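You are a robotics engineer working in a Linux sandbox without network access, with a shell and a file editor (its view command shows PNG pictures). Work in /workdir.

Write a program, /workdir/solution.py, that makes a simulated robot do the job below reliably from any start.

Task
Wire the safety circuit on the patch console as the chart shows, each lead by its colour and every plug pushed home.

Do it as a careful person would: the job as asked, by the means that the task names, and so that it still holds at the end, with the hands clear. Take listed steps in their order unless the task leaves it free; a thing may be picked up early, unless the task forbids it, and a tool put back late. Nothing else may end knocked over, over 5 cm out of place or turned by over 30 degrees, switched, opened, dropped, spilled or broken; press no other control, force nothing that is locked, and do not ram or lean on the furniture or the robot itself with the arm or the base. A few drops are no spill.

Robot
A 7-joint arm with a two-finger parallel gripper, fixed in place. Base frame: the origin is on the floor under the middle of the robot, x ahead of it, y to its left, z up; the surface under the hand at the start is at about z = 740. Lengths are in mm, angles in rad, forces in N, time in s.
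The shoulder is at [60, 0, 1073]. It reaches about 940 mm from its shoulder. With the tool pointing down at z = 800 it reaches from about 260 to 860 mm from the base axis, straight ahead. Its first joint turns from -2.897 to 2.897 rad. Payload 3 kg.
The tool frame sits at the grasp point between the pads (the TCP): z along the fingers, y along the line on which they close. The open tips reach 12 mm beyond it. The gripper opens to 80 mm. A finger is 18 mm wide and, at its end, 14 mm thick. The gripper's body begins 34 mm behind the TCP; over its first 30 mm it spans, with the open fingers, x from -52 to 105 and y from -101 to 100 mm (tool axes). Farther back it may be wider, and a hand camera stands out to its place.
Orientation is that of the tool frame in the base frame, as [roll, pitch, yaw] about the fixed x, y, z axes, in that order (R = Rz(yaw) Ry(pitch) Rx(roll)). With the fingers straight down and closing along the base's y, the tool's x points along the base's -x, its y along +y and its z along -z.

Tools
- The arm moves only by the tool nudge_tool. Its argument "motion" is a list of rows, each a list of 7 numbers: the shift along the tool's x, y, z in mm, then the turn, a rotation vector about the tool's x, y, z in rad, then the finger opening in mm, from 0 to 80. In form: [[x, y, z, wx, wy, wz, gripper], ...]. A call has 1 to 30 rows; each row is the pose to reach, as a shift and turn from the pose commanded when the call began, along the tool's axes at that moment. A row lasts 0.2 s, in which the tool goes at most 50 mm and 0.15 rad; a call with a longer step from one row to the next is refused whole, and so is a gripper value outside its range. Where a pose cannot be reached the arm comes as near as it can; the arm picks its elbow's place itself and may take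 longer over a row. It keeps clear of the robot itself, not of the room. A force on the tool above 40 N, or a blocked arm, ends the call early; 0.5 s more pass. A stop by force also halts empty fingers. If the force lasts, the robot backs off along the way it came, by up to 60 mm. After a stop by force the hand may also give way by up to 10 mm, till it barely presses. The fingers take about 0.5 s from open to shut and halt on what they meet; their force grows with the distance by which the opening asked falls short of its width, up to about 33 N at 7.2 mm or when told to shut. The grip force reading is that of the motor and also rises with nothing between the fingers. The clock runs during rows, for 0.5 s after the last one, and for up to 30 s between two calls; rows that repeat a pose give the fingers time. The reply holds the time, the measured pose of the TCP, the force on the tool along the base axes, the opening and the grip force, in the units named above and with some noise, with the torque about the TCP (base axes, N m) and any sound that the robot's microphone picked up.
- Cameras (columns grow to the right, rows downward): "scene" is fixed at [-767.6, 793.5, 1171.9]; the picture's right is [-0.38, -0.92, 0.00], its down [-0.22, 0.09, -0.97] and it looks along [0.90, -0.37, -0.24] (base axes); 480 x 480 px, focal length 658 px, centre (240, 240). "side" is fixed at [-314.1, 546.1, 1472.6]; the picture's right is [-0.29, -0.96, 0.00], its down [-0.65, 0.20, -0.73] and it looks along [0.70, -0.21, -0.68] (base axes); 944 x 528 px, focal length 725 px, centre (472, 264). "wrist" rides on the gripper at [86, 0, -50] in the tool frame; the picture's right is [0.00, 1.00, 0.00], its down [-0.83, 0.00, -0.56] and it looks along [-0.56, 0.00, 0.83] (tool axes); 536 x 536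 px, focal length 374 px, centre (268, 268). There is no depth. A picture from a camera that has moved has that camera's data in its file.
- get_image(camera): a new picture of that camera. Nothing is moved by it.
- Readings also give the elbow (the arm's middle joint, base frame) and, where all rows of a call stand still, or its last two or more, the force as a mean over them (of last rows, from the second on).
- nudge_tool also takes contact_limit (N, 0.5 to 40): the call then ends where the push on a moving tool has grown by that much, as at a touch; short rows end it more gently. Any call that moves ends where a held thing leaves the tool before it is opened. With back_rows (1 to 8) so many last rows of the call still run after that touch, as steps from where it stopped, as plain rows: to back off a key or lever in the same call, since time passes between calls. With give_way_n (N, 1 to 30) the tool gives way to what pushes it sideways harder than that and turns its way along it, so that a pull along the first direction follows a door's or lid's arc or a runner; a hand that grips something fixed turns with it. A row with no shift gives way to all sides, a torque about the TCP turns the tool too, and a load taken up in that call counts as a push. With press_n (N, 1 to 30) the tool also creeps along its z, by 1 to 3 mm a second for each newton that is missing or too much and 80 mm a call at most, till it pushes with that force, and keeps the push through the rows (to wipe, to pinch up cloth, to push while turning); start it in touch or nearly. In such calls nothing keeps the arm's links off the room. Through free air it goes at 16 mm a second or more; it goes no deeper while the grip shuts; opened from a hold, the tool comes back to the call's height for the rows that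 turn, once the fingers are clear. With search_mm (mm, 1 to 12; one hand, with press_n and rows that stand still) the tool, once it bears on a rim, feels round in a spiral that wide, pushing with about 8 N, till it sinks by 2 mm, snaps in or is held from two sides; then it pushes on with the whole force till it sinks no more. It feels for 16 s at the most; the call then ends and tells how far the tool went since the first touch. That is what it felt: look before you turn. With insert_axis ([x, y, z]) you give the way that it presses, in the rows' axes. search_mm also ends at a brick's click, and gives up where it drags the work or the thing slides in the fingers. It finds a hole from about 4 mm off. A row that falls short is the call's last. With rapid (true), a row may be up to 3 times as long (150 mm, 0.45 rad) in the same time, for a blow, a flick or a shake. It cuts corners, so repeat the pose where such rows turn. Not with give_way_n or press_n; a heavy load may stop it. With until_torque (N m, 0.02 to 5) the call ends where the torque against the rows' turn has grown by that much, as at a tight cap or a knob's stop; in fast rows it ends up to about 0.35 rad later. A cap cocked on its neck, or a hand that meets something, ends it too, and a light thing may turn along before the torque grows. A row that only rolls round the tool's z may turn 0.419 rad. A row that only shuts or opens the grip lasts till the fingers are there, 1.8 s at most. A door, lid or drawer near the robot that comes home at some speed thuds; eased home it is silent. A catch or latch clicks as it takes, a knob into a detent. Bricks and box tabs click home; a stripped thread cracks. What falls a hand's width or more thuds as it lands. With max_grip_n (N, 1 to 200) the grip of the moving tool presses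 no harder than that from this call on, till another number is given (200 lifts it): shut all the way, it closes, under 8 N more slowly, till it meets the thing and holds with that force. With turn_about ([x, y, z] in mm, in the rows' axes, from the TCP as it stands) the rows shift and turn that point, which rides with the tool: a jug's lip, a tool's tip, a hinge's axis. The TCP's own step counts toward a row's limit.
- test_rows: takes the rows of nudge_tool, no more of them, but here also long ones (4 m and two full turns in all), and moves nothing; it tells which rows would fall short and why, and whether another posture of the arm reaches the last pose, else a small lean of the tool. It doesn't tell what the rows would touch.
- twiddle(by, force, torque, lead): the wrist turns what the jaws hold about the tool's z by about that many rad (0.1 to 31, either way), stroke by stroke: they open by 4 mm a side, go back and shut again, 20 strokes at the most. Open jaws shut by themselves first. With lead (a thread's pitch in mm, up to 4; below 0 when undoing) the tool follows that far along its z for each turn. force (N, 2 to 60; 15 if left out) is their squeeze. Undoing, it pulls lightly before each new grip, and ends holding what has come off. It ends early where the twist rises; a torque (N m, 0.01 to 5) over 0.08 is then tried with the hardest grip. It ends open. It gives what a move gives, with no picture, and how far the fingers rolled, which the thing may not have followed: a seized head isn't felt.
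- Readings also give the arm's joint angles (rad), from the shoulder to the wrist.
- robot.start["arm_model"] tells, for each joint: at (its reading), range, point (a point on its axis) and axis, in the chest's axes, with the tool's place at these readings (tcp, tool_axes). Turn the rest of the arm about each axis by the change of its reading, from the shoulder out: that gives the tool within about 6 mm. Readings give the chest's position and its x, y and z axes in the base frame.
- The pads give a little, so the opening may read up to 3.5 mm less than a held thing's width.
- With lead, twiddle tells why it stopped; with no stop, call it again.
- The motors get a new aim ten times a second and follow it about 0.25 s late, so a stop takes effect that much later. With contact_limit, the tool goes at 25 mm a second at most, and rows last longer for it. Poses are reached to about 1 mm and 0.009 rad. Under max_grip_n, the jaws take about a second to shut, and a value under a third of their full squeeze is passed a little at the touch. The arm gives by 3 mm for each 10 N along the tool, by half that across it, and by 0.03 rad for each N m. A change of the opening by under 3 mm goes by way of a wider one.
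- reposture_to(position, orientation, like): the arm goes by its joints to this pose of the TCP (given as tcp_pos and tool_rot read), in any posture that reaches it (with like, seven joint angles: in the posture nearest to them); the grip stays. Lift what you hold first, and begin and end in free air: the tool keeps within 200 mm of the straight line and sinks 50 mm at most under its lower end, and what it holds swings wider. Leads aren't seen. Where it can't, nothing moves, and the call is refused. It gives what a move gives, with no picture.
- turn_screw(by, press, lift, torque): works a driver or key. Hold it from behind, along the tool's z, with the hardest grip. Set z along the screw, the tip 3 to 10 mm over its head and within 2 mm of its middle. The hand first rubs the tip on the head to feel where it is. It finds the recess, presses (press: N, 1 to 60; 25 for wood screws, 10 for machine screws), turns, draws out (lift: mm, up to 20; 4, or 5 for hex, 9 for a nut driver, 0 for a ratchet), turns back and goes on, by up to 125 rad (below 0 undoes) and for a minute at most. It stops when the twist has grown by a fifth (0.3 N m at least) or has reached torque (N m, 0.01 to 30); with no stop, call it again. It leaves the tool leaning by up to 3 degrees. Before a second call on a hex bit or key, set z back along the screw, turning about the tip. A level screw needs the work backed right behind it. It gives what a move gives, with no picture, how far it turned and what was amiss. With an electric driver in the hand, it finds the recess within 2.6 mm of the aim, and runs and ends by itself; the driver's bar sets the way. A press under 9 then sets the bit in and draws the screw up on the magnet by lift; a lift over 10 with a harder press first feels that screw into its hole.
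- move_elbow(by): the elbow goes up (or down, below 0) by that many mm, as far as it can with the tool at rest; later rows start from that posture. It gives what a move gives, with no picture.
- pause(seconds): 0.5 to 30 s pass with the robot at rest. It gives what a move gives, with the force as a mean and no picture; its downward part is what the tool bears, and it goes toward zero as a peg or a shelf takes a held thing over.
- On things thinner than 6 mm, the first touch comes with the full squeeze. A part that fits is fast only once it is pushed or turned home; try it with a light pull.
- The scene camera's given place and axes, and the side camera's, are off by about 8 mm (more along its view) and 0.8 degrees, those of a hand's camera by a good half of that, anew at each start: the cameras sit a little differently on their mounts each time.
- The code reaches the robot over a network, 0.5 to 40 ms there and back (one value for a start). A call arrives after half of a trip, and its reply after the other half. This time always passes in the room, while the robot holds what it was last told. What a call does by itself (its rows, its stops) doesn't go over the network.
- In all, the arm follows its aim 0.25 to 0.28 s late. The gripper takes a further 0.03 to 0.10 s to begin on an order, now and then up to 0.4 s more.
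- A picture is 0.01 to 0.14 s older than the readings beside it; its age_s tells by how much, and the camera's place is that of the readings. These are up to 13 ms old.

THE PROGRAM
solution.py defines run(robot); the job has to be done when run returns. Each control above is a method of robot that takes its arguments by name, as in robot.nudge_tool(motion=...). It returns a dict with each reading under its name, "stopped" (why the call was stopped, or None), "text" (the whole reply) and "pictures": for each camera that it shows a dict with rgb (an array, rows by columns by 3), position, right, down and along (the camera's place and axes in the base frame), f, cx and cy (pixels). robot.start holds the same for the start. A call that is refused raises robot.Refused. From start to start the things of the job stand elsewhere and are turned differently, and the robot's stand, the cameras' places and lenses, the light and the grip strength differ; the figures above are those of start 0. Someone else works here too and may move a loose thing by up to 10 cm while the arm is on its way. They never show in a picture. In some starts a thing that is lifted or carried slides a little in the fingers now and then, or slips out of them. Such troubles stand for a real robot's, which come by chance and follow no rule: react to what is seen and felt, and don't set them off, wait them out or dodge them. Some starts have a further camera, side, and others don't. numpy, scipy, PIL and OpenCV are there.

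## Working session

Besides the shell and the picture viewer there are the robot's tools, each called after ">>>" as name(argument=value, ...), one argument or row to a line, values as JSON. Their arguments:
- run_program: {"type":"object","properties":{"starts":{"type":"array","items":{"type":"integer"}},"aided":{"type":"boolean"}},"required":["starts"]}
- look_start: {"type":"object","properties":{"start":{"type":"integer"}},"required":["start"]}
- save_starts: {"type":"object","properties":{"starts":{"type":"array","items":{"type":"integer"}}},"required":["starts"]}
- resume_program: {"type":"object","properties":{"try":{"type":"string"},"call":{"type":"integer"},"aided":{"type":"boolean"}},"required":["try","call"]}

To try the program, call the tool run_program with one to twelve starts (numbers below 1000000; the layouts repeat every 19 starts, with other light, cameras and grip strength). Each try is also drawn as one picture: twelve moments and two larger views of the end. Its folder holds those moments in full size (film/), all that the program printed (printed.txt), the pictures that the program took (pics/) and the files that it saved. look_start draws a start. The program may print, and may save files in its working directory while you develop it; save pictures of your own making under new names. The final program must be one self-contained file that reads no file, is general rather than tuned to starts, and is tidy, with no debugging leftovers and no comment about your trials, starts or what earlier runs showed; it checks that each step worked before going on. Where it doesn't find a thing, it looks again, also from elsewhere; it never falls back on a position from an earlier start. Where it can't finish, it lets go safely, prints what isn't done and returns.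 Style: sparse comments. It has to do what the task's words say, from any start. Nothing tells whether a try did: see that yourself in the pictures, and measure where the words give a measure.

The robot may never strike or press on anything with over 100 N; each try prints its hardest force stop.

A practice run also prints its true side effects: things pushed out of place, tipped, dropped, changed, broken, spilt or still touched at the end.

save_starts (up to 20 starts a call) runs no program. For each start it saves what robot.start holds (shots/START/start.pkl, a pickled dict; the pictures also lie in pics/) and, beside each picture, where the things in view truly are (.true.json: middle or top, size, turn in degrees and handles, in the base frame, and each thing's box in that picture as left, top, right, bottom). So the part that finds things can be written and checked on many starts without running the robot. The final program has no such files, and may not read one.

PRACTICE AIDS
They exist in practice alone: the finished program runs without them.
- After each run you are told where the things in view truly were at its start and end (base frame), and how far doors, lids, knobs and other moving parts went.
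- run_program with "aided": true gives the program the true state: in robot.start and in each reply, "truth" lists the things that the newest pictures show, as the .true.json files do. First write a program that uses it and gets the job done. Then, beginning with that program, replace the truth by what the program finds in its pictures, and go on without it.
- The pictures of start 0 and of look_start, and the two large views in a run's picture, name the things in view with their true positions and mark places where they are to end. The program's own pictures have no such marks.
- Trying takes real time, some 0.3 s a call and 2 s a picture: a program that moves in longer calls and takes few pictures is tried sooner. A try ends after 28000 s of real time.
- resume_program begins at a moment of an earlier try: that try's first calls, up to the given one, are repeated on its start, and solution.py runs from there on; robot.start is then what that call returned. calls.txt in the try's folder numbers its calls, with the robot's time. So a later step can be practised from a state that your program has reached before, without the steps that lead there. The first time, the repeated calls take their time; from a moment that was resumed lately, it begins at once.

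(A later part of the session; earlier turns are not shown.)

>>> run_program(
  starts=[0,1,2,3,4,5,6,7,8,9],
)

```text
start 0: the program ran to its end; ended at 20 s after 21 calls; force stops 0; side effects: none; picture: runs/006_start0/film.png
truly, at the start (base frame, mm): red lead middle [548.0, 226.0, 743.0]; red plug middle [423.0, 293.0, 746.0], turned 150.0 degrees; red plug middle [444.0, 330.0, 746.0], turned 150.0 degrees; yellow lead middle [81.0, 339.0, 742.0]; yellow plug middle [198.0, 251.0, 746.0], turned -134.0 degrees; yellow plug middle [218.0, 288.0, 746.0], turned -145.0 degrees; green lead middle [456.0, 168.0, 743.0]; green plug middle [310.0, 170.0, 746.0], turned 166.0 degrees; green plug middle [316.0, 211.0, 746.0], turned 160.0 degrees; black lead middle [232.0, 490.0, 743.0]; black plug middle [338.0, 390.0, 746.0], turned 139.0 degrees; black plug middle [362.0, 424.0, 746.0], turned 132.0 degrees; blue lead middle [145.0, 469.0, 743.0]; blue plug middle [234.0, 354.0, 746.0], turned 123.0 degrees; blue plug middle [263.0, 384.0, 746.0], turned 125.0 degrees; wiring chart middle [575.0, 619.0, 908.0], turned -50.0 degrees
truly, at the end (base frame, mm): red lead middle [548.0, 226.0, 743.0]; red plug middle [423.0, 293.0, 746.0], turned 150.0 degrees; red plug middle [444.0, 330.0, 746.0], turned 150.0 degrees; yellow lead middle [81.0, 339.0, 742.0]; yellow plug middle [198.0, 251.0, 746.0], turned -134.0 degrees; yellow plug middle [218.0, 288.0, 746.0], turned -145.0 degrees; green lead middle [456.0, 168.0, 743.0]; green plug middle [310.0, 170.0, 746.0], turned 166.0 degrees; green plug middle [316.0, 211.0, 746.0], turned 160.0 degrees; black lead middle [232.0, 490.0, 743.0]; black plug middle [338.0, 390.0, 746.0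], turned 139.0 degrees; black plug middle [362.0, 424.0, 746.0], turned 132.0 degrees; blue lead middle [145.0, 469.0, 743.0]; blue plug middle [234.0, 354.0, 746.0], turned 123.0 degrees; blue plug middle [263.0, 384.0, 746.0], turned 125.0 degrees; wiring chart middle [575.0, 619.0, 908.0], turned -50.0 degrees
row 2 6 [731.64 723.99 782.  ] -1.0736964349917706
   . go t=2.4 [ 210.9  338.8 1129.6] y=58 t=8.1 e=[-0.9 -0.5 -0.4] 0.1 F=[ 0.2 -0.1  0.1] w=79.9 q=[ 1.24 -0.68 -0.07  2.58 -0.07  1.1   0.2 ] 
row 9 8 [393.85 433.8  782.  ] 0.7905192293721348
   . go t=3.6 [ 260.   298.4 1120.9] y=45 t=8.0 e=[-0.2 -0.4 -1.1] 0.1 F=[ 0.2 -0.4 -0.7] w=79.9 q=[ 1.11 -0.72 -0.1   2.63 -0.11  1.09  0.28] 
row 10 9 [410.43 416.59 782.  ] 0.7909141398860073
   . go t=4.9 [  -2.2 -106.9  440.4] y=0 t=21.9 e=[-2.2  3.1  0.4] 0.2 F=[ 0.2 -0.2  0.3] w=79.9 q=[ 1.08 -0.61 -0.15  2.48 -0.18  0.89  0.24] 
   . go t=7.1 [-108.7 -112.4  166.6] y=-25 t=9.8 e=[ 1.3 -2.4 -3.4] 0.3 F=[ 0.4 -0.4  0.5] w=79.9 q=[ 0.96 -0.01  0.17  2.62 -0.28  0.43  1.04] 
   . go t=8.7 [  0.8 -74.5 108.2] y=0 t=22.1 e=[ 0.8  0.5 -1.8] 0.2 F=[ 0.   0.3 -0.3] w=79.9 q=[ 1.08  0.26 -0.39  2.56 -1.23 -0.13  1.17] 
   . go t=11.0 [ 109.7 -109.4  171.8] y=25 t=10.0 e=[-0.3  0.6  1.8] 0.2 F=[ 0.6 -0.4 -0.1] w=79.9 q=[-1.24  0.3   1.77  2.68 -0.45  0.42 -0.31] 
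   . go t=12.9 [199.4 -91.3 261.9] y=-0 t=-27.8 e=[-0.6 -1.3  1.9] 0.3 F=[-0.1  0.3 -0.1] w=79.9 q=[-1.48 -0.4   1.89  2.02  0.18  1.45 -0.5 ] 
   . go t=14.7 [  1.4 -91.2 259.1] y=-0 t=-27.8 e=[ 1.4 -1.2 -0.9] 0.2 F=[-0.2 -0.8 -0.2] w=79.9 q=[-1.08 -0.28  1.89  2.09  0.25  1.47 -0.13] 
   . go t=16.5 [-198.2  -88.5  255.2] y=-0 t=-27.8 e=[ 1.8  1.5 -4.8] 0.2 F=[-0.1 -0.6  0.1] w=79.9 q=[-1.01 -0.44  2.1   1.89  0.5   1.54  0.11] 
   . go t=18.6 [ -1.  -90.6 401.9] y=-0 t=-27.8 e=[-1.  -0.6  1.9] 0.3 F=[-0.3  0.4  0. ] w=79.9 q=[-0.89  0.04  1.78  1.85  0.02  1.78  0.11] 
[10, 6, 4, 8, 3, 5, 3, 10] 0.05112506299682275 [408.69 415.73 739.37] 45.016771719483536 [1.97 1.24 2.35] [ 0.4  -0.21  0.21] [0.4  0.4  0.31 0.   0.64 0.29 0.25 0.   0.   0.  ]
[10, 6, 4, 8, 3, 5, 3, 10] 0.05266362224615273 [408.67 415.75 739.36] 45.01645926065679 [1.99 1.24 2.36] [ 0.4  -0.21  0.21] [0.4  0.4  0.31 0.   0.64 0.29 0.25 0.   0.   0.  ]
[10, 6, 4, 8, 3, 5, 3, 10] 0.052587877091703206 [408.67 415.74 739.35] 45.01694898278133 [1.99 1.23 2.36] [ 0.4  -0.21  0.21] [0.4  0.4  0.31 0.   0.64 0.29 0.25 0.   0.   0.  ]
   . elbow t=19.8 [ -0.2 -88.8 402.6] y=0 t=-27.8 e=[0. 0. 0.] 0.0 F=[-0.1  0.2  0.4] w=79.9 q=[-0.89  0.04  1.78  1.85  0.02  1.78  0.11] ['out of reach, approached as far as the arm can: row 1']

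start 1: the program ran to its end; ended at 18 s after 19 calls; force stops 0; side effects: none; picture: runs/006_start1/film.png
truly, at the start (base frame, mm): red lead middle [665.0, 246.0, 743.0]; red plug middle [576.0, 361.0, 746.0], turned 122.0 degrees; red plug middle [612.0, 382.0, 746.0], turned 123.0 degrees; yellow lead middle [197.0, 565.0, 743.0]; yellow plug middle [247.0, 427.0, 746.0], turned 127.0 degrees; yellow plug middle [284.0, 447.0, 746.0], turned 129.0 degrees; green lead middle [522.0, 266.0, 743.0]; green plug middle [405.0, 354.0, 746.0], turned 130.0 degrees; green plug middle [434.0, 383.0, 746.0], turned 123.0 degrees; black lead middle [320.0, 672.0, 742.0]; black plug middle [393.0, 565.0, 746.0], turned 102.0 degrees; black plug middle [433.0, 575.0, 746.0], turned 16.0 degrees; blue lead middle [395.0, 577.0, 747.0]; blue plug middle [447.0, 446.0, 746.0], turned 89.0 degrees; blue plug middle [485.0, 462.0, 746.0], turned 52.0 degrees
truly, at the end (base frame, mm): red lead middle [665.0, 246.0, 743.0]; red plug middle [576.0, 361.0, 746.0], turned 122.0 degrees; red plug middle [612.0, 382.0, 746.0], turned 123.0 degrees; yellow lead middle [197.0, 565.0, 743.0]; yellow plug middle [247.0, 427.0, 746.0], turned 127.0 degrees; yellow plug middle [284.0, 447.0, 746.0], turned 129.0 degrees; green lead middle [522.0, 266.0, 743.0]; green plug middle [405.0, 354.0, 746.0], turned 130.0 degrees; green plug middle [434.0, 383.0, 746.0], turned 123.0 degrees; black lead middle [320.0, 672.0, 742.0]; black plug middle [393.0, 565.0, 746.0], turned 102.0 degrees; black plug middle [433.0, 575.0, 746.0], turned 16.0 degrees; blue lead middle [395.0, 577.0, 747.0]; blue plug middle [447.0, 446.0, 746.0], turned 89.0 degrees; blue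 plug middle [485.0, 462.0, 746.0], turned 52.0 degrees; wiring chart middle [720.0, 610.0, 908.0], turned -44.0 degrees
row 6 5 [575.72 454.91 782.  ] 0.7771163517083651
   . go t=2.0 [ 441.   321.9 1123.3] y=45 t=8.0 e=[0.7 0.2 1.3] 0.2 F=[-0.5 -0.3  0.2] w=80.0 q=[ 0.68 -0.26  0.02  2.25  0.02  1.   -0.09] 
row 10 9 [509.64 516.93 782.  ] 0.7782635151704876
   . go t=3.5 [  -0.7 -110.4  440.2] y=-0 t=22.0 e=[-0.7 -0.4  0.2] 0.5 F=[ 0.3 -0.3 -0.2] w=80.0 q=[ 0.72 -0.17  0.14  2.1  -0.01  0.83  0.1 ] 
   . go t=5.7 [-108.5 -111.1  170.2] y=-25 t=9.9 e=[ 1.5 -1.1  0.2] 0.2 F=[-0.1  0.2  1. ] w=80.0 q=[ 0.82  0.32  0.25  2.14 -0.35  0.59  0.98] 
   . go t=7.3 [  0.2 -75.6 109.8] y=0 t=22.1 e=[ 0.2 -0.6 -0.2] 0.2 F=[-0.1 -0.8 -0.2] w=80.0 q=[ 0.68  0.46  0.12  2.21 -0.58  0.1   0.56] 
   . go t=8.8 [ 111.  -110.2  170.3] y=25 t=10.0 e=[ 1.  -0.2  0.3] 0.2 F=[-0.3 -0.   0. ] w=80.0 q=[-0.06  0.34  0.71  2.23 -0.25  0.52 -0.4 ] 
   . go t=10.8 [200.8 -90.4 260. ] y=-0 t=-27.8 e=[ 0.8 -0.4  0. ] 0.2 F=[ 0.6 -0.7  0.4] w=80.0 q=[ 0.2   0.63  0.5   1.38 -0.33  1.7  -0.05] 
   . go t=12.7 [  1.5 -91.  259.2] y=0 t=-27.9 e=[ 1.5 -1.  -0.8] 0.1 F=[-0.5 -0.1  0. ] w=80.0 q=[ 0.4   0.59  0.59  1.47 -0.22  1.65  0.24] 
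   . go t=14.6 [-201.7  -89.3  259.3] y=0 t=-27.9 e=[-1.7  0.7 -0.7] 0.1 F=[-0.6 -0.1  0.4] w=80.0 q=[ 0.73  0.79  0.62  1.19 -0.19  1.72  0.53] 
   . go t=16.6 [ -1.4 -87.4 402.3] y=-0 t=-27.8 e=[-1.4  2.6  2.3] 0.2 F=[ 0.3  1.  -0.3] w=80.0 q=[ 0.46  0.59  0.62  1.1  -0.21  2.01  0.25] 
[10, 6, 4, 6, 3, 5, 3, 10] 0.03976525696690025 [513.39 522.05 739.35] 45.014157871595124 [-1.79  4.01  6.16] [-0.1   0.37 -0.32] [0.35 0.34 0.3  0.   0.55 0.28 0.25 0.   0.   0.  ]
[10, 6, 4, 6, 3, 5, 3, 10] 0.04001431321299164 [513.39 522.06 739.36] 45.013362432839415 [-1.78  4.02  6.16] [-0.1   0.37 -0.32] [0.35 0.34 0.3  0.   0.55 0.28 0.25 0.   0.   0.  ]
[10, 6, 4, 6, 3, 5, 3, 10] 0.03995696063563929 [513.39 522.05 739.36] 45.01360110199516 [-1.79  4.03  6.16] [-0.1   0.37 -0.32] [0.35 0.34 0.3  0.   0.55 0.28 0.25 0.   0.   0.  ]
   . elbow t=18.2 [ -1.  -93.2 402.8] y=-0 t=-27.9 e=[0. 0. 0.] 0.0 F=[ 0.2 -0.1 -0.1] w=80.0 q=[ 0.62  0.54  0.35  1.1  -0.1   2.    0.17] ['out of reach, approached as far as the arm can: row 1']

start 2: the program ran to its end; ended at 20 s after 21 calls; force stops 0; side effects: none; picture: runs/006_start2/film.png
truly, at the start (base frame, mm): red lead middle [578.0, 337.0, 743.0]; red plug middle [456.0, 418.0, 746.0], turned 140.0 degrees; red plug middle [484.0, 449.0, 746.0], turned 141.0 degrees; yellow lead middle [94.0, 592.0, 743.0]; yellow plug middle [180.0, 474.0, 746.0], turned 143.0 degrees; yellow plug middle [210.0, 503.0, 746.0], turned 145.0 degrees; green lead middle [455.0, 145.0, 736.0]; green plug middle [407.0, 282.0, 746.0], turned -11.0 degrees; green plug middle [448.0, 290.0, 746.0], turned 8.0 degrees; black lead middle [302.0, 602.0, 743.0]; black plug middle [433.0, 541.0, 746.0], turned -122.0 degrees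; black plug middle [446.0, 570.0, 746.0], turned -112.0 degrees; blue lead middle [277.0, 578.0, 745.0]; blue plug middle [285.0, 433.0, 746.0], turned -135.0 degrees; blue plug middle [351.0, 445.0, 746.0], turned -164.0 degrees
truly, at the end (base frame, mm): red lead middle [578.0, 337.0, 743.0]; red plug middle [456.0, 418.0, 746.0], turned 140.0 degrees; red plug middle [484.0, 449.0, 746.0], turned 141.0 degrees; yellow lead middle [94.0, 592.0, 743.0]; yellow plug middle [180.0, 474.0, 746.0], turned 143.0 degrees; yellow plug middle [210.0, 503.0, 746.0], turned 145.0 degrees; green lead middle [455.0, 145.0, 736.0]; green plug middle [407.0, 282.0, 746.0], turned -11.0 degrees; green plug middle [448.0, 290.0, 746.0], turned 8.0 degrees; black lead middle [302.0, 602.0, 743.0]; black plug middle [433.0, 541.0, 746.0], turned -122.0 degrees; black plug middle [446.0, 570.0, 746.0], turned -112.0 degrees; blue lead middle [277.0, 578.0, 745.0]; blue plug middle [285.0, 433.0, 746.0], turned -135.0 degrees; blue plug middle [351.0, 445.0, 746.0], turned -164.0 degrees; wiring chart middle [664.0, 684.0, 908.0], turned -51.0 degrees
row 2 8 [829.22 339.88 782.  ] 1.5447129082556124
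   . go t=1.4 [ 393.    75.3 1130.5] y=11 t=8.2 e=[ 0.4 -1.3  0.5] 0.2 F=[ 0.2  0.1 -1.5] w=80.0 q=[ 0.25 -0.79 -0.02  2.65 -0.02  1.14  0.05] 
row 2 7 [966.95 623.53 782.  ] 2.114550037294111
   . go t=3.5 [ 252.   310.1 1132.4] y=51 t=8.1 e=[ 0.5 -0.9  2.4] 0.2 F=[ 0.2  0.1 -0.6] w=80.0 q=[ 0.69 -0.73  0.28  2.59  0.21  1.13 -0.05] 
row 10 9 [483.63 556.97 782.  ] 0.7803410971164579
   . go t=5.5 [  -0.5 -110.3  440.3] y=0 t=22.0 e=[-0.5 -0.3  0.3] 0.1 F=[-0.3  0.3 -0.2] w=80.0 q=[ 0.52 -0.13  0.42  2.05 -0.01  0.84  0.17] 
   . go t=7.7 [-111.8 -111.4  168.9] y=-25 t=10.0 e=[-1.8 -1.4 -1.1] 0.3 F=[-0.3 -0.1  0. ] w=80.0 q=[ 0.72  0.41  0.43  2.03 -0.48  0.67  1.15] 
   . go t=9.2 [ -0.9 -75.6 110.9] y=0 t=21.9 e=[-0.9 -0.6  0.9] 0.2 F=[-0.6  0.4  0.2] w=80.0 q=[ 0.59  0.51  0.28  2.13 -0.83  0.2   0.82] 
   . go t=10.7 [ 109.8 -111.   167.6] y=25 t=10.2 e=[-0.2 -1.  -2.4] 0.2 F=[ 0.  -0.1 -0.3] w=80.0 q=[-0.09  0.41  0.83  2.2  -0.42  0.53 -0.2 ] 
   . go t=12.7 [200.2 -89.6 259.4] y=-0 t=-27.9 e=[ 0.2  0.4 -0.6] 0.2 F=[ 0.1 -0.3  0.3] w=80.0 q=[ 0.19  0.67  0.62  1.36 -0.36  1.72  0.06] 
   . go t=14.6 [  0.3 -88.9 259.5] y=-0 t=-28.0 e=[ 0.3  1.1 -0.5] 0.1 F=[ 0.9 -1.4 -0.3] w=80.0 q=[ 0.43  0.69  0.69  1.36 -0.27  1.7   0.35] 
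   . go t=16.4 [-200.   -89.5  260.8] y=0 t=-28.0 e=[0.  0.5 0.8] 0.1 F=[0.1 0.4 0.2] w=80.0 q=[ 0.81  0.94  0.71  0.95 -0.28  1.81  0.61] 
   . go t=18.5 [  0.8 -90.2 400.2] y=-0 t=-28.0 e=[ 0.8 -0.2  0.2] 0.2 F=[ 0.  -0.1 -0.6] w=80.0 q=[ 0.51  0.67  0.69  1.01 -0.25  2.05  0.34] 
[10, 8, 4, 8, 4, 5, 3, 10] 0.059504395893677384 [477.91 556.99 739.77] 45.0375551393932 [ 2.36 -0.63 -5.26] [ 0.24  0.21 -0.21] [0.35 0.35 0.33 0.   0.52 0.3  0.3  0.   0.   0.  ]
[10, 8, 5, 8, 4, 5, 3, 10] 0.06134931069036398 [477.88 556.95 739.75] 45.04468047075978 [ 2.36 -0.66 -5.26] [ 0.24  0.21 -0.22] [0.34 0.35 0.33 0.   0.52 0.29 0.3  0.   0.   0.  ]
[10, 9, 6, 8, 4, 5, 3, 10] 0.059149326978894315 [477.8  556.93 739.72] 45.043410834072226 [ 2.39 -0.73 -5.24] [ 0.25  0.21 -0.22] [0.31 0.3  0.32 0.   0.48 0.28 0.3  0.   0.   0.  ]
   . elbow t=20.0 [  4.3 -86.  400.3] y=-0 t=-28.0 e=[0. 0. 0.] 0.0 F=[ 0.8 -0.2  0.2] w=80.0 q=[ 0.59  0.63  0.53  1.01 -0.16  2.04  0.29] ['out of reach, approached as far as the arm can: row 1']

start 3: the program ran to its end; ended at 17 s after 19 calls; force stops 0; side effects: none; picture: runs/006_start3/film.png
truly, at the start (base frame, mm): red lead middle [507.0, -89.0, 743.0]; red plug middle [458.0, 37.0, 746.0], turned 130.0 degrees; red plug middle [494.0, 59.0, 746.0], turned 117.0 degrees; yellow lead middle [315.0, 359.0, 743.0]; yellow plug middle [337.0, 214.0, 746.0], turned 121.0 degrees; yellow plug middle [377.0, 227.0, 746.0], turned 129.0 degrees; green lead middle [346.0, -179.0, 743.0]; green plug middle [356.0, -34.0, 746.0], turned 73.0 degrees; green plug middle [397.0, -43.0, 746.0], turned 66.0 degrees; black lead middle [532.0, 351.0, 743.0]; black plug middle [517.0, 214.0, 746.0], turned 67.0 degrees; black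 plug middle [558.0, 204.0, 746.0], turned 78.0 degrees; blue lead middle [408.0, 228.0, 743.0]; blue plug middle [355.0, 90.0, 746.0], turned 75.0 degrees; blue plug middle [397.0, 86.0, 746.0], turned 86.0 degrees
truly, at the end (base frame, mm): red lead middle [507.0, -89.0, 743.0]; red plug middle [458.0, 37.0, 746.0], turned 130.0 degrees; red plug middle [494.0, 59.0, 746.0], turned 117.0 degrees; yellow lead middle [315.0, 359.0, 743.0]; yellow plug middle [337.0, 214.0, 746.0], turned 121.0 degrees; yellow plug middle [377.0, 227.0, 746.0], turned 129.0 degrees; green lead middle [346.0, -179.0, 743.0]; green plug middle [356.0, -34.0, 746.0], turned 73.0 degrees; green plug middle [397.0, -43.0, 746.0], turned 66.0 degrees; black lead middle [532.0, 351.0, 743.0]; black plug middle [517.0, 214.0, 746.0], turned 67.0 degrees; black plug middle [558.0, 204.0, 746.0], turned 78.0 degrees; blue lead middle [408.0, 228.0, 743.0]; blue plug middle [355.0, 90.0, 746.0], turned 75.0 degrees; blue plug middle [397.0, 86.0, 746.0], turned 86.0 degrees; wiring chart middle [809.0, 89.0, 908.0], turned -92.0 degrees
row 7 6 [583.26 179.47 782.  ] -0.003541788620680863
   . go t=1.6 [ 392.5  179.2 1121.5] y=-0 t=8.0 e=[-0.8 -0.9 -0.5] 0.2 F=[ 0.  -0.2 -0.5] w=80.0 q=[ 0.68 -0.65 -0.14  2.57 -0.18  1.1   0.64] 
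row 10 9 [583.91 106.87 782.  ] -0.004587104945551381
   . go t=2.9 [  -0.7 -108.7  438.4] y=0 t=22.0 e=[-0.7  1.3 -1.6] 0.2 F=[-0.7 -0.2  0.3] w=80.0 q=[ 0.56 -0.64 -0.23  2.5  -0.34  0.94  0.51] 
   . go t=5.1 [-110.1 -111.5  169.8] y=-25 t=10.2 e=[-0.1 -1.5 -0.2] 0.2 F=[ 0.4  0.1 -0.3] w=80.0 q=[ 0.54  0.01 -0.04  2.57 -0.31  0.48  1.21] 
   . go t=6.7 [  1.3 -74.5 107.8] y=-0 t=22.0 e=[ 1.3  0.5 -2.2] 0.3 F=[-1.2  0.8 -0.6] w=80.0 q=[ 0.58  0.25 -0.53  2.57 -1.32 -0.1   1.43] 
   . go t=8.7 [ 110.9 -110.6  170.1] y=25 t=10.1 e=[ 0.9 -0.6  0.1] 0.2 F=[ 0.3  0.3 -0.5] w=80.0 q=[-0.57 -0.17  0.61  2.77  0.45  0.39 -0.8 ] 
   . go t=10.7 [199.4 -90.5 260.5] y=-0 t=-27.9 e=[-0.6 -0.5  0.5] 0.2 F=[-0.6  0.6  0.3] w=80.0 q=[-0.8   0.07  0.64  2.14 -0.11  1.43 -0.11] 
   . go t=12.4 [ -2.4 -91.1 258.1] y=0 t=-27.9 e=[-2.4 -1.1 -1.9] 0.1 F=[ 0.2  0.1 -0.3] w=80.0 q=[-0.56  0.1   0.78  2.13  0.04  1.41  0.22] 
   . go t=14.3 [-199.4  -91.4  261.7] y=-0 t=-28.0 e=[ 0.6 -1.4  1.7] 0.1 F=[-0.7  0.8 -0.2] w=80.0 q=[-0.27  0.4   0.89  1.87 -0.02  1.42  0.65] 
   . go t=16.2 [  0.1 -89.6 400.5] y=-0 t=-27.9 e=[0.1 0.4 0.5] 0.2 F=[ 0.6 -0.3  0.1] w=80.0 q=[-0.57 -0.05  0.75  1.89  0.12  1.77  0.17] 
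[10, 8, 4, 8, 5, 5, 4, 10] 0.04253121428505073 [581.63 105.71 739.59] -0.041941151456256355 [-2.39 -3.71 -3.17] [-0.19  0.18 -0.16] [0.27 0.43 0.33 0.   0.57 0.27 0.3  0.   0.   0.  ]
[10, 8, 4, 8, 5, 5, 4, 10] 0.046819891402787306 [581.62 105.72 739.58] -0.042244071258843156 [-2.38 -3.73 -3.17] [-0.19  0.17 -0.16] [0.27 0.43 0.33 0.   0.57 0.27 0.3  0.   0.   0.  ]
[10, 8, 4, 8, 5, 5, 4, 8] 0.0447233147020345 [581.66 105.79 739.63] -0.05683572544736756 [-2.23 -3.68 -3.17] [-0.19  0.16 -0.16] [0.28 0.44 0.33 0.   0.58 0.28 0.3  0.   0.   0.  ]
   . elbow t=17.5 [ -1.3 -87.3 400.8] y=-0 t=-27.9 e=[0. 0. 0.] 0.0 F=[ 0.2 -0.4 -0.8] w=80.0 q=[-0.57 -0.04  0.75  1.89  0.12  1.77  0.17] ['out of reach, approached as far as the arm can: row 1']

start 4: the program ran to its end; ended at 18 s after 19 calls; force stops 0; side effects: none; picture: runs/006_start4/film.png
truly, at the start (base frame, mm): red lead middle [425.0, 258.0, 743.0]; red plug middle [376.0, 395.0, 746.0], turned 104.0 degrees; red plug middle [417.0, 404.0, 746.0], turned 105.0 degrees; yellow lead middle [154.0, 591.0, 743.0]; yellow plug middle [166.0, 445.0, 746.0], turned -42.0 degrees; yellow plug middle [208.0, 455.0, 746.0], turned 134.0 degrees; green lead middle [375.0, 180.0, 741.0]; green plug middle [318.0, 314.0, 746.0], turned 14.0 degrees; green plug middle [359.0, 325.0, 746.0], turned 27.0 degrees; black lead middle [253.0, 644.0, 743.0]; black plug middle [326.0, 517.0, 746.0], turned 122.0 degrees; black plug middle [359.0, 543.0, 746.0], turned 115.0 degrees; blue lead middle [103.0, 613.0, 744.0]; blue plug middle [219.0, 528.0, 746.0], turned 131.0 degrees; blue plug middle [238.0, 554.0, 746.0], turned -35.0 degrees; wiring chart middle [637.0, 671.0, 908.0], turned -45.0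 degrees
truly, at the end (base frame, mm): red lead middle [425.0, 258.0, 743.0]; red plug middle [376.0, 395.0, 746.0], turned 104.0 degrees; red plug middle [417.0, 404.0, 746.0], turned 105.0 degrees; yellow lead middle [154.0, 591.0, 743.0]; yellow plug middle [166.0, 445.0, 746.0], turned -42.0 degrees; yellow plug middle [208.0, 455.0, 746.0], turned 134.0 degrees; green lead middle [375.0, 180.0, 741.0]; green plug middle [318.0, 314.0, 746.0], turned 14.0 degrees; green plug middle [359.0, 325.0, 746.0], turned 27.0 degrees; black lead middle [253.0, 644.0, 743.0]; black plug middle [326.0, 517.0, 746.0], turned 122.0 degrees; black plug middle [359.0, 543.0, 746.0], turned 115.0 degrees; blue lead middle [103.0, 613.0, 744.0]; blue plug middle [219.0, 528.0, 746.0], turned 131.0 degrees; blue plug middle [238.0, 554.0, 746.0], turned -35.0 degrees; wiring chart middle [637.0, 671.0, 908.0], turned -45.0 degrees
row 7 6 [393.11 569.61 782.  ] 0.7791584396238276
   . go t=2.0 [ 257.6  436.1 1122.8] y=45 t=8.0 e=[-0.3  0.   0.8] 0.2 F=[ 0.6  0.1 -0.8] w=80.2 q=[ 1.12 -0.32  0.04  2.31 -0.04  1.02  0.4 ] 
row 10 9 [412.22 553.71 782.  ] 0.7802366580066978
   . go t=3.3 [  -0.9 -109.4  441.1] y=0 t=21.8 e=[-0.9  0.6  1.1] 0.3 F=[ 0.4 -0.6 -0.4] w=80.2 q=[ 1.05 -0.24  0.02  2.17 -0.14  0.85  0.36] 
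   . go t=5.5 [-109.5 -110.1  170.8] y=-25 t=9.9 e=[ 0.5 -0.1  0.8] 0.2 F=[ 0.5 -0.1  0.2] w=80.2 q=[ 1.16  0.3   0.09  2.15 -0.29  0.61  1.13] 
   . go t=7.0 [  1.  -74.6 110.5] y=-0 t=22.2 e=[1.  0.4 0.5] 0.2 F=[-0.1  0.4 -0.7] w=80.2 q=[ 1.02  0.41 -0.06  2.29 -0.65  0.08  0.83] 
   . go t=8.5 [ 108.2 -109.3  167.5] y=25 t=10.0 e=[-1.8  0.7 -2.5] 0.1 F=[ 0.2  0.6 -0.5] w=80.2 q=[ 0.19  0.2   0.63  2.4  -0.11  0.43 -0.31] 
   . go t=10.5 [200.3 -90.2 260.5] y=-0 t=-27.7 e=[ 0.3 -0.2  0.5] 0.5 F=[ 0.2 -0.4 -0.3] w=80.2 q=[ 0.28  0.42  0.48  1.69 -0.19  1.57  0.05] 
   . go t=12.2 [ -1.  -92.3 260. ] y=0 t=-28.4 e=[-1.  -2.3  0. ] 0.4 F=[-0.3 -0.7  0.6] w=80.2 q=[ 0.52  0.49  0.58  1.62 -0.11  1.58  0.36] 
   . go t=14.1 [-201.   -91.6  260.9] y=0 t=-27.8 e=[-1.  -1.6  0.9] 0.2 F=[ 0.1 -0.5 -0.2] w=80.2 q=[ 0.87  0.76  0.61  1.23 -0.13  1.66  0.66] 
   . go t=16.0 [  1.6 -91.2 400.6] y=0 t=-27.8 e=[ 1.6 -1.2  0.6] 0.2 F=[-0.8 -0.6  0.5] w=80.2 q=[ 0.55  0.42  0.59  1.35 -0.07  1.9   0.36] 
[10, 8, 4, 8, 4, 5, 4, 10] 0.04509771841820509 [408.63 557.11 739.28] 44.960799333381445 [ 1.84 -2.79 -0.49] [-0.28  0.32 -0.15] [0.33 0.33 0.32 0.   0.5  0.28 0.28 0.   0.   0.  ]
[10, 8, 5, 8, 4, 5, 4, 10] 0.04894767013484369 [408.61 557.09 739.28] 44.95483584727705 [ 1.85 -2.8  -0.5 ] [-0.27  0.32 -0.14] [0.32 0.31 0.32 0.   0.5  0.27 0.28 0.   0.   0.  ]
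[10, 8, 5, 8, 4, 5, 4, 10] 0.047500473206975695 [408.6  557.1  739.29] 44.95372059566084 [ 1.86 -2.79 -0.51] [-0.27  0.32 -0.14] [0.32 0.31 0.32 0.   0.5  0.27 0.28 0.   0.   0.  ]
   . elbow t=17.8 [  5.7 -90.9 401. ] y=-0 t=-27.9 e=[0. 0. 0.] 0.0 F=[ 0.  -0.1  0.3] w=80.2 q=[0.87 0.37 0.16 1.35 0.06 1.9  0.26] ['out of reach, approached as far as the arm can: row 1']

start 5: the program ran to its end; ended at 17 s after 17 calls; force stops 0; side effects: none; picture: runs/006_start5/film.png
truly, at the start (base frame, mm): red lead middle [624.0, 270.0, 743.0]; red plug middle [498.0, 345.0, 746.0], turned 143.0 degrees; red plug middle [525.0, 378.0, 746.0], turned 144.0 degrees; yellow lead middle [129.0, 570.0, 743.0]; yellow plug middle [220.0, 456.0, 746.0], turned 146.0 degrees; yellow plug middle [249.0, 486.0, 746.0], turned 148.0 degrees; green lead middle [448.0, 266.0, 743.0]; green plug middle [323.0, 341.0, 746.0], turned 136.0 degrees; green plug middle [349.0, 374.0, 746.0], turned 129.0 degrees; black lead middle [350.0, 605.0, 743.0]; black plug middle [446.0, 494.0, 746.0], turned 133.0 degrees; black plug middle [473.0, 526.0, 746.0], turned 126.0 degrees; blue lead middle [215.0, 641.0, 743.0]; blue plug middle [278.0, 509.0, 746.0], turned 111.0 degrees; blue plug middle [313.0, 533.0, 746.0], turned 113.0 degrees
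truly, at the end (base frame, mm): red lead middle [624.0, 270.0, 743.0]; red plug middle [498.0, 345.0, 746.0], turned 143.0 degrees; red plug middle [525.0, 378.0, 746.0], turned 144.0 degrees; yellow lead middle [129.0, 570.0, 743.0]; yellow plug middle [220.0, 456.0, 746.0], turned 146.0 degrees; yellow plug middle [249.0, 486.0, 746.0], turned 148.0 degrees; green lead middle [448.0, 266.0, 743.0]; green plug middle [323.0, 341.0, 746.0], turned 136.0 degrees; green plug middle [349.0, 374.0, 746.0], turned 129.0 degrees; black lead middle [350.0, 605.0, 743.0]; black plug middle [446.0, 494.0, 746.0], turned 133.0 degrees; black plug middle [473.0, 526.0, 746.0], turned 126.0 degrees; blue lead middle [215.0, 641.0, 743.0]; blue plug middle [278.0, 509.0, 746.0], turned 111.0 degrees; blue plug middle [313.0, 533.0, 746.0], turned 113.0 degrees; wiring chart middle [647.0, 698.0, 908.0], turned -56.0 degrees
row 10 9 [501.91 516.15 782.  ] 0.7818919163906726
   . go t=3.1 [   1.5 -110.2  439.7] y=0 t=22.1 e=[ 1.5 -0.2 -0.3] 0.2 F=[ 0.1 -0.1 -1.1] w=80.1 q=[ 0.74 -0.19  0.13  2.12 -0.02  0.82  0.1 ] 
   . go t=5.3 [-110.4 -110.2  170. ] y=-25 t=10.0 e=[-0.4 -0.2  0. ] 0.2 F=[-0.3 -1.3  0. ] w=80.1 q=[ 0.89  0.3   0.19  2.16 -0.31  0.57  0.98] 
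   . go t=6.8 [ -0.5 -75.6 110.5] y=-0 t=21.9 e=[-0.5 -0.6  0.5] 0.2 F=[-0.1  0.4 -0.6] w=80.1 q=[ 0.7   0.45  0.1   2.23 -0.57  0.09  0.56] 
   . go t=8.4 [ 109.9 -110.1  169.2] y=25 t=10.1 e=[-0.1 -0.1 -0.8] 0.2 F=[ 0.  -0.6  0.1] w=80.1 q=[-0.04  0.32  0.7   2.25 -0.22  0.5  -0.41] 
   . go t=10.3 [199.5 -90.  260.3] y=-0 t=-28.0 e=[-0.5  0.   0.3] 0.2 F=[0.5 0.1 0.1] w=80.1 q=[ 0.21  0.61  0.49  1.41 -0.32  1.69 -0.04] 
   . go t=12.1 [ -0.9 -90.6 260.6] y=0 t=-28.1 e=[-0.9 -0.6  0.6] 0.3 F=[-0.6  0.1 -0.1] w=80.1 q=[ 0.41  0.58  0.58  1.49 -0.21  1.65  0.25] 
   . go t=13.8 [-200.   -88.9  260.6] y=-0 t=-27.9 e=[0.  1.1 0.6] 0.4 F=[ 0.2  0.1 -0.2] w=80.1 q=[ 0.73  0.76  0.62  1.23 -0.18  1.7   0.53] 
   . go t=15.8 [  0.1 -90.6 401.3] y=-0 t=-27.9 e=[ 0.1 -0.6  1.3] 0.2 F=[-0.1  0.3  0. ] w=80.1 q=[ 0.44  0.55  0.62  1.18 -0.19  1.99  0.25] 
[0, 6, 4, 3, 0, 0, 0, 0] 0.03003124279621794 [514.66 520.16 739.87] 44.941425744836096 [ 2.09 -0.06 -2.17] [-0.42  0.17  0.16] [0.51 0.52 0.5  0.   1.12 0.7  0.46 0.   0.   0.  ]
[10, 7, 5, 8, 3, 4, 3, 10] 0.02981341340872401 [514.67 520.04 739.42] 44.955281207298185 [ 2.14 -0.77 -1.79] [-0.49  0.15  0.16] [0.32 0.31 0.31 0.   0.5  0.29 0.25 0.   0.   0.  ]
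[10, 7, 6, 8, 3, 5, 3, 10] 0.03336696415090756 [514.65 520.06 739.4 ] 44.94994267281059 [ 2.22 -0.79 -1.78] [-0.5   0.14  0.16] [0.31 0.29 0.29 0.   0.48 0.26 0.25 0.   0.   0.  ]
   . elbow t=17.3 [  -6.7 -102.2  401.5] y=-0 t=-28.0 e=[0. 0. 0.] 0.0 F=[-0.2 -0.2  0.4] w=80.1 q=[ 0.59  0.5   0.38  1.18 -0.1   1.98  0.18] ['out of reach, approached as far as the arm can: row 1']

start 6: the program ran to its end; ended at 19 s after 19 calls; force stops 0; side effects: none; picture: runs/006_start6/film.png
truly, at the start (base frame, mm): red lead middle [636.0, 255.0, 743.0]; red plug middle [513.0, 334.0, 746.0], turned 141.0 degrees; red plug middle [541.0, 366.0, 746.0], turned 142.0 degrees; yellow lead middle [157.0, 528.0, 743.0]; yellow plug middle [214.0, 393.0, 746.0], turned 130.0 degrees; yellow plug middle [250.0, 415.0, 746.0], turned 132.0 degrees; green lead middle [466.0, 185.0, 743.0]; green plug middle [352.0, 277.0, 746.0], turned 128.0 degrees; green plug middle [383.0, 305.0, 746.0], turned 121.0 degrees; black lead middle [324.0, 522.0, 743.0]; black plug middle [408.0, 399.0, 746.0], turned 125.0 degrees; black plug middle [434.0, 432.0, 746.0], turned 138.0 degrees; blue lead middle [293.0, 577.0, 744.0]; blue plug middle [303.0, 435.0, 746.0], turned 103.0 degrees; blue plug middle [345.0, 441.0, 746.0], turned 88.0 degrees
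truly, at the end (base frame, mm): red lead middle [636.0, 255.0, 743.0]; red plug middle [513.0, 334.0, 746.0], turned 141.0 degrees; red plug middle [541.0, 366.0, 746.0], turned 142.0 degrees; yellow lead middle [157.0, 528.0, 743.0]; yellow plug middle [214.0, 393.0, 746.0], turned 130.0 degrees; yellow plug middle [250.0, 415.0, 746.0], turned 132.0 degrees; green lead middle [466.0, 185.0, 743.0]; green plug middle [352.0, 277.0, 746.0], turned 128.0 degrees; green plug middle [383.0, 305.0, 746.0], turned 121.0 degrees; black lead middle [324.0, 522.0, 743.0]; black plug middle [408.0, 399.0, 746.0], turned 125.0 degrees; black plug middle [434.0, 432.0, 746.0], turned 138.0 degrees; blue lead middle [293.0, 577.0, 744.0]; blue plug middle [303.0, 435.0, 746.0], turned 103.0 degrees; blue plug middle [345.0, 441.0, 746.0], turned 88.0 degrees; wiring chart middle [666.0, 666.0, 908.0], turned -44.0 degrees
row 6 5 [507.74 451.93 782.  ] 0.7896157833019555
   . go t=2.0 [ 373.8  317.4 1121.7] y=45 t=8.3 e=[-0.2  0.4 -0.3] 0.3 F=[ 0.2 -0.1  0.2] w=79.8 q=[ 0.89 -0.43 -0.09  2.42 -0.05  1.01  0.04] 
row 10 9 [442.01 519.42 782.  ] 0.7876344992788114
   . go t=3.6 [  -0.7 -109.3  440.4] y=-0 t=21.9 e=[-0.7  0.7  0.4] 0.3 F=[ 0.1 -1.2  0.1] w=79.8 q=[ 0.92 -0.28  0.07  2.22 -0.07  0.83  0.23] 
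   . go t=5.8 [-108.5 -112.3  171.4] y=-25 t=10.2 e=[ 1.5 -2.3  1.4] 0.2 F=[ 1.1  0.4 -0.1] w=79.8 q=[ 1.01  0.24  0.16  2.25 -0.32  0.56  1.07] 
   . go t=7.4 [  1.5 -75.4 111.2] y=-0 t=21.9 e=[ 1.5 -0.4  1.2] 0.1 F=[ 0.4 -0.6  0.9] w=79.8 q=[ 0.86  0.38  0.01  2.34 -0.67  0.05  0.74] 
   . go t=9.1 [ 110.2 -109.7  170.1] y=25 t=9.9 e=[0.2 0.3 0.1] 0.1 F=[-0.1 -0.1 -0.7] w=79.8 q=[-0.02  0.2   0.75  2.4  -0.12  0.44 -0.41] 
   . go t=11.1 [199.9 -88.5 259.4] y=0 t=-27.9 e=[-0.1  1.5 -0.6] 0.3 F=[0.  0.3 0.2] w=79.8 q=[ 0.15  0.46  0.57  1.66 -0.27  1.59  0.  ] 
   . go t=13.0 [ -0.5 -88.1 258.8] y=0 t=-28.3 e=[-0.5  1.9 -1.2] 0.5 F=[ 0.9  0.2 -0.1] w=79.8 q=[ 0.38  0.49  0.66  1.66 -0.17  1.58  0.31] 
   . go t=14.8 [-200.   -90.2  257.5] y=-0 t=-27.8 e=[ 0.  -0.2 -2.5] 0.3 F=[ 0.1 -0.2 -0.1] w=79.8 q=[ 0.72  0.7   0.69  1.38 -0.16  1.62  0.62] 
   . go t=16.8 [  1.6 -90.  398.5] y=-0 t=-27.8 e=[ 1.6 -0.  -1.5] 0.2 F=[-0.1 -0.6  0.1] w=79.8 q=[ 0.38  0.41  0.7   1.41 -0.12  1.89  0.3 ] 
[10, 6, 4, 7, 3, 5, 3, 10] 0.04216182838982737 [443.6  521.78 739.42] 45.01765333405347 [ 2.27  2.52 -1.81] [ 0.05 -0.28  0.12] [0.37 0.35 0.31 0.   0.56 0.3  0.26 0.   0.   0.  ]
[10, 6, 5, 7, 3, 5, 3, 10] 0.044570928340364815 [443.65 521.85 739.48] 45.02492730245398 [ 2.29  2.56 -1.82] [ 0.04 -0.28  0.11] [0.37 0.34 0.3  0.   0.57 0.29 0.26 0.   0.   0.  ]
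[10, 6, 6, 7, 3, 5, 3, 10] 0.04054559227580901 [443.71 521.87 739.52] 45.01998485582321 [ 2.25  2.61 -1.83] [ 0.04 -0.28  0.12] [0.36 0.34 0.3  0.   0.56 0.29 0.26 0.   0.   0.  ]
   . elbow t=18.5 [  1.8 -92.8 398.9] y=0 t=-27.9 e=[0. 0. 0.] 0.0 F=[ 0.4 -0.1 -0.1] w=79.8 q=[ 0.63  0.35  0.38  1.41 -0.02  1.88  0.23] ['out of reach, approached as far as the arm can: row 1']

start 7: the program ran to its end; ended at 17 s after 17 calls; force stops 0; side effects: none; picture: runs/006_start7/film.png
truly, at the start (base frame, mm): red lead middle [570.0, 289.0, 744.0]; red plug middle [528.0, 427.0, 746.0], turned 19.0 degrees; red plug middle [569.0, 436.0, 746.0], turned 28.0 degrees; yellow lead middle [206.0, 580.0, 744.0]; yellow plug middle [289.0, 458.0, 746.0], turned -45.0 degrees; yellow plug middle [322.0, 490.0, 746.0], turned -47.0 degrees; green lead middle [530.0, 210.0, 743.0]; green plug middle [416.0, 305.0, 746.0], turned 124.0 degrees; green plug middle [449.0, 329.0, 746.0], turned -76.0 degrees; black lead middle [391.0, 645.0, 743.0]; black plug middle [490.0, 537.0, 746.0], turned 135.0 degrees; black plug middle [517.0, 569.0, 746.0], turned 128.0 degrees; blue lead middle [290.0, 500.0, 743.0]; blue plug middle [424.0, 442.0, 746.0], turned 159.0 degrees; blue plug middle [435.0, 483.0, 746.0], turned -122.0 degrees
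truly, at the end (base frame, mm): red lead middle [570.0, 289.0, 744.0]; red plug middle [528.0, 427.0, 746.0], turned 19.0 degrees; red plug middle [569.0, 436.0, 746.0], turned 28.0 degrees; yellow lead middle [206.0, 580.0, 744.0]; yellow plug middle [289.0, 458.0, 746.0], turned -45.0 degrees; yellow plug middle [322.0, 490.0, 746.0], turned -47.0 degrees; green lead middle [530.0, 210.0, 743.0]; green plug middle [416.0, 305.0, 746.0], turned 124.0 degrees; green plug middle [449.0, 329.0, 746.0], turned -76.0 degrees; black lead middle [391.0, 645.0, 743.0]; black plug middle [490.0, 537.0, 746.0], turned 135.0 degrees; black plug middle [517.0, 569.0, 746.0], turned 128.0 degrees; blue lead middle [290.0, 500.0, 743.0]; blue plug middle [424.0, 442.0, 746.0], turned 159.0 degrees; blue plug middle [435.0, 483.0, 746.0], turned -122.0 degrees; wiring chart middle [830.0, 626.0, 908.0], turned -43.0 degrees
row 10 9 [582.3 516.  782. ] 0.783390832383903
   . go t=2.2 [  -0.4 -110.2  439.9] y=-0 t=22.1 e=[-0.4 -0.2 -0.1] 0.2 F=[ 0.3 -0.3  0.2] w=79.9 q=[ 0.9  -0.02 -0.12  1.94 -0.01  0.84  0.  ] 
   . go t=4.3 [-111.4 -111.4  171.5] y=-25 t=10.2 e=[-1.4 -1.4  1.5] 0.2 F=[ 0.4  0.2 -0.4] w=79.9 q=[ 1.07  0.39 -0.1   2.01 -0.12  0.59  0.72] 
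   . go t=5.8 [  1.9 -75.9 110.5] y=-0 t=21.9 e=[ 1.9 -0.9  0.5] 0.2 F=[0.4 0.1 0.5] w=79.9 q=[ 0.69  0.55  0.07  2.07 -0.13  0.15  0.09] 
   . go t=7.5 [ 111.  -111.1  169.7] y=25 t=9.8 e=[ 1.  -1.1 -0.3] 0.3 F=[-0.2  0.1 -0.5] w=79.9 q=[ 0.24  0.43  0.36  2.   -0.07  0.6  -0.6 ] 
   . go t=9.5 [201.7 -88.1 260.2] y=0 t=-27.7 e=[1.7 1.9 0.2] 0.3 F=[ 0.4 -0.6  0.2] w=79.9 q=[ 0.45  0.91  0.14  0.83 -0.22  1.89 -0.24] 
   . go t=11.2 [  0.1 -90.4 259.9] y=0 t=-28.0 e=[ 0.1 -0.4 -0.1] 0.1 F=[-0.4 -0.   0.3] w=79.9 q=[ 0.63  0.74  0.24  1.13 -0.13  1.78  0.07] 
   . go t=13.7 [-199.   -89.6  257.1] y=0 t=-28.0 e=[ 1.   0.4 -2.9] 0.0 F=[ 1.6 -0.1  0.9] w=79.9 q=[ 0.89  0.9   0.3   0.88 -0.08  1.85  0.35] 
   . go t=15.8 [-26.5 -89.5 382.4] y=0 t=-28.1 e=[-26.5   0.5 -17.6] 0.1 F=[-0.6 -1.1  0.4] w=79.9 q=[ 0.75  0.94  0.22  0.45 -0.14  2.25  0.08] ['out of reach, approached as far as the arm can: row 6 (row 6: the arm is stretched; short by 30.0 mm and 0.0 rad)']
[0, 7, 4, 6, 4, 4, 3, 10] 0.03520663566731308 [583.72 520.24 739.6 ] 44.97086549102204 [  3.18  -1.31 -10.74] [-0.08 -0.07 -0.04] [0.37 0.38 0.34 0.   0.59 0.42 0.36 0.   0.   0.  ]
[10, 8, 6, 8, 4, 4, 3, 10] 0.037864283231715694 [583.55 520.13 739.62] 44.965653166147085 [  3.01  -1.37 -10.81] [-0.05 -0.03 -0.05] [0.29 0.29 0.29 0.   0.47 0.27 0.26 0.   0.   0.  ]
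[10, 8, 6, 8, 4, 4, 3, 10] 0.037271317488996925 [583.54 520.14 739.62] 44.966059259166876 [  3.02  -1.37 -10.81] [-0.05 -0.03 -0.05] [0.29 0.29 0.29 0.   0.47 0.27 0.26 0.   0.   0.  ]
   . elbow t=17.3 [-24.6 -93.3 382.7] y=-0 t=-28.1 e=[0. 0. 0.] 0.0 F=[ 0.1 -0.6  0.7] w=79.9 q=[ 0.75  0.94  0.22  0.45 -0.14  2.25  0.08] ['out of reach, approached as far as the arm can: row 1']

start 8: the program ran to its end; ended at 18 s after 17 calls; force stops 0; side effects: none; picture: runs/006_start8/film.png
truly, at the start (base frame, mm): red lead middle [605.0, 340.0, 744.0]; red plug middle [551.0, 475.0, 747.0], turned -76.0 degrees; red plug middle [593.0, 487.0, 746.0], turned 85.0 degrees; yellow lead middle [267.0, 553.0, 743.0]; yellow plug middle [328.0, 420.0, 746.0], turned 132.0 degrees; yellow plug middle [364.0, 443.0, 746.0], turned 134.0 degrees; green lead middle [578.0, 373.0, 744.0]; green plug middle [433.0, 398.0, 746.0], turned 49.0 degrees; green plug middle [448.0, 438.0, 746.0], turned 79.0 degrees; black lead middle [316.0, 708.0, 743.0]; black plug middle [392.0, 583.0, 746.0], turned 123.0 degrees; black plug middle [424.0, 610.0, 746.0], turned 117.0 degrees; blue lead middle [396.0, 644.0, 743.0]; blue plug middle [453.0, 514.0, 746.0], turned 115.0 degrees; blue plug middle [491.0, 532.0, 746.0], turned 108.0 degrees
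truly, at the end (base frame, mm): red lead middle [605.0, 340.0, 744.0]; red plug middle [551.0, 475.0, 747.0], turned -76.0 degrees; red plug middle [593.0, 487.0, 746.0], turned 85.0 degrees; yellow lead middle [267.0, 553.0, 743.0]; yellow plug middle [328.0, 420.0, 746.0], turned 132.0 degrees; yellow plug middle [364.0, 443.0, 746.0], turned 134.0 degrees; green lead middle [578.0, 373.0, 744.0]; green plug middle [433.0, 398.0, 746.0], turned 49.0 degrees; green plug middle [448.0, 438.0, 746.0], turned 79.0 degrees; black lead middle [316.0, 708.0, 743.0]; black plug middle [392.0, 583.0, 746.0], turned 123.0 degrees; black plug middle [424.0, 610.0, 746.0], turned 117.0 degrees; blue lead middle [396.0, 644.0, 743.0]; blue plug middle [453.0, 514.0, 746.0], turned 115.0 degrees; blue plug middle [491.0, 532.0, 746.0], turned 108.0 degrees; wiring chart middle [716.0, 732.0, 908.0], turned -43.0 degrees
row 9 9 [536.46 560.78 782.  ] 0.7792220804557586
   . go t=2.6 [   2.5 -111.7  438.9] y=-0 t=21.9 e=[ 2.5 -1.7 -1.1] 0.2 F=[ 0.3  0.4 -0.1] w=80.2 q=[ 1.2  -0.02 -0.31  1.93 -0.07  0.85  0.14] 
   . go t=4.7 [-109.  -110.9  170.1] y=-25 t=9.8 e=[ 1.  -0.9  0.1] 0.2 F=[-0.8  0.6  0.1] w=80.2 q=[ 1.31  0.45 -0.26  1.95 -0.01  0.63  0.75] 
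   . go t=6.4 [ -1.9 -74.6 110.7] y=-0 t=22.2 e=[-1.9  0.4  0.7] 0.3 F=[0.4 0.2 0.2] w=80.2 q=[ 0.95  0.56 -0.07  2.06 -0.03  0.15  0.15] 
   . go t=8.0 [ 109.7 -110.1  170.4] y=25 t=10.1 e=[-0.3 -0.1  0.4] 0.2 F=[-0.9  0.3 -0.8] w=80.2 q=[ 0.52  0.38  0.18  2.05  0.05  0.57 -0.57] 
   . go t=9.9 [200.  -89.7 260.2] y=0 t=-28.1 e=[0.  0.3 0.2] 0.1 F=[0.1 0.2 0.7] w=80.2 q=[ 0.6   0.79 -0.    1.02 -0.09  1.81 -0.18] 
   . go t=11.6 [  1.4 -89.3 262.5] y=0 t=-28.1 e=[1.4 0.7 2.5] 0.1 F=[ 0.6 -0.1  0.1] w=80.2 q=[ 0.81  0.74  0.09  1.1  -0.01  1.78  0.11] 
   . go t=14.7 [-201.2  -92.5  258.4] y=-0 t=-27.7 e=[-1.2 -2.5 -1.6] 0.3 F=[ 0.  -0.6  0.4] w=80.2 q=[ 0.98  1.14  0.52  0.47 -0.25  2.02  0.47] 
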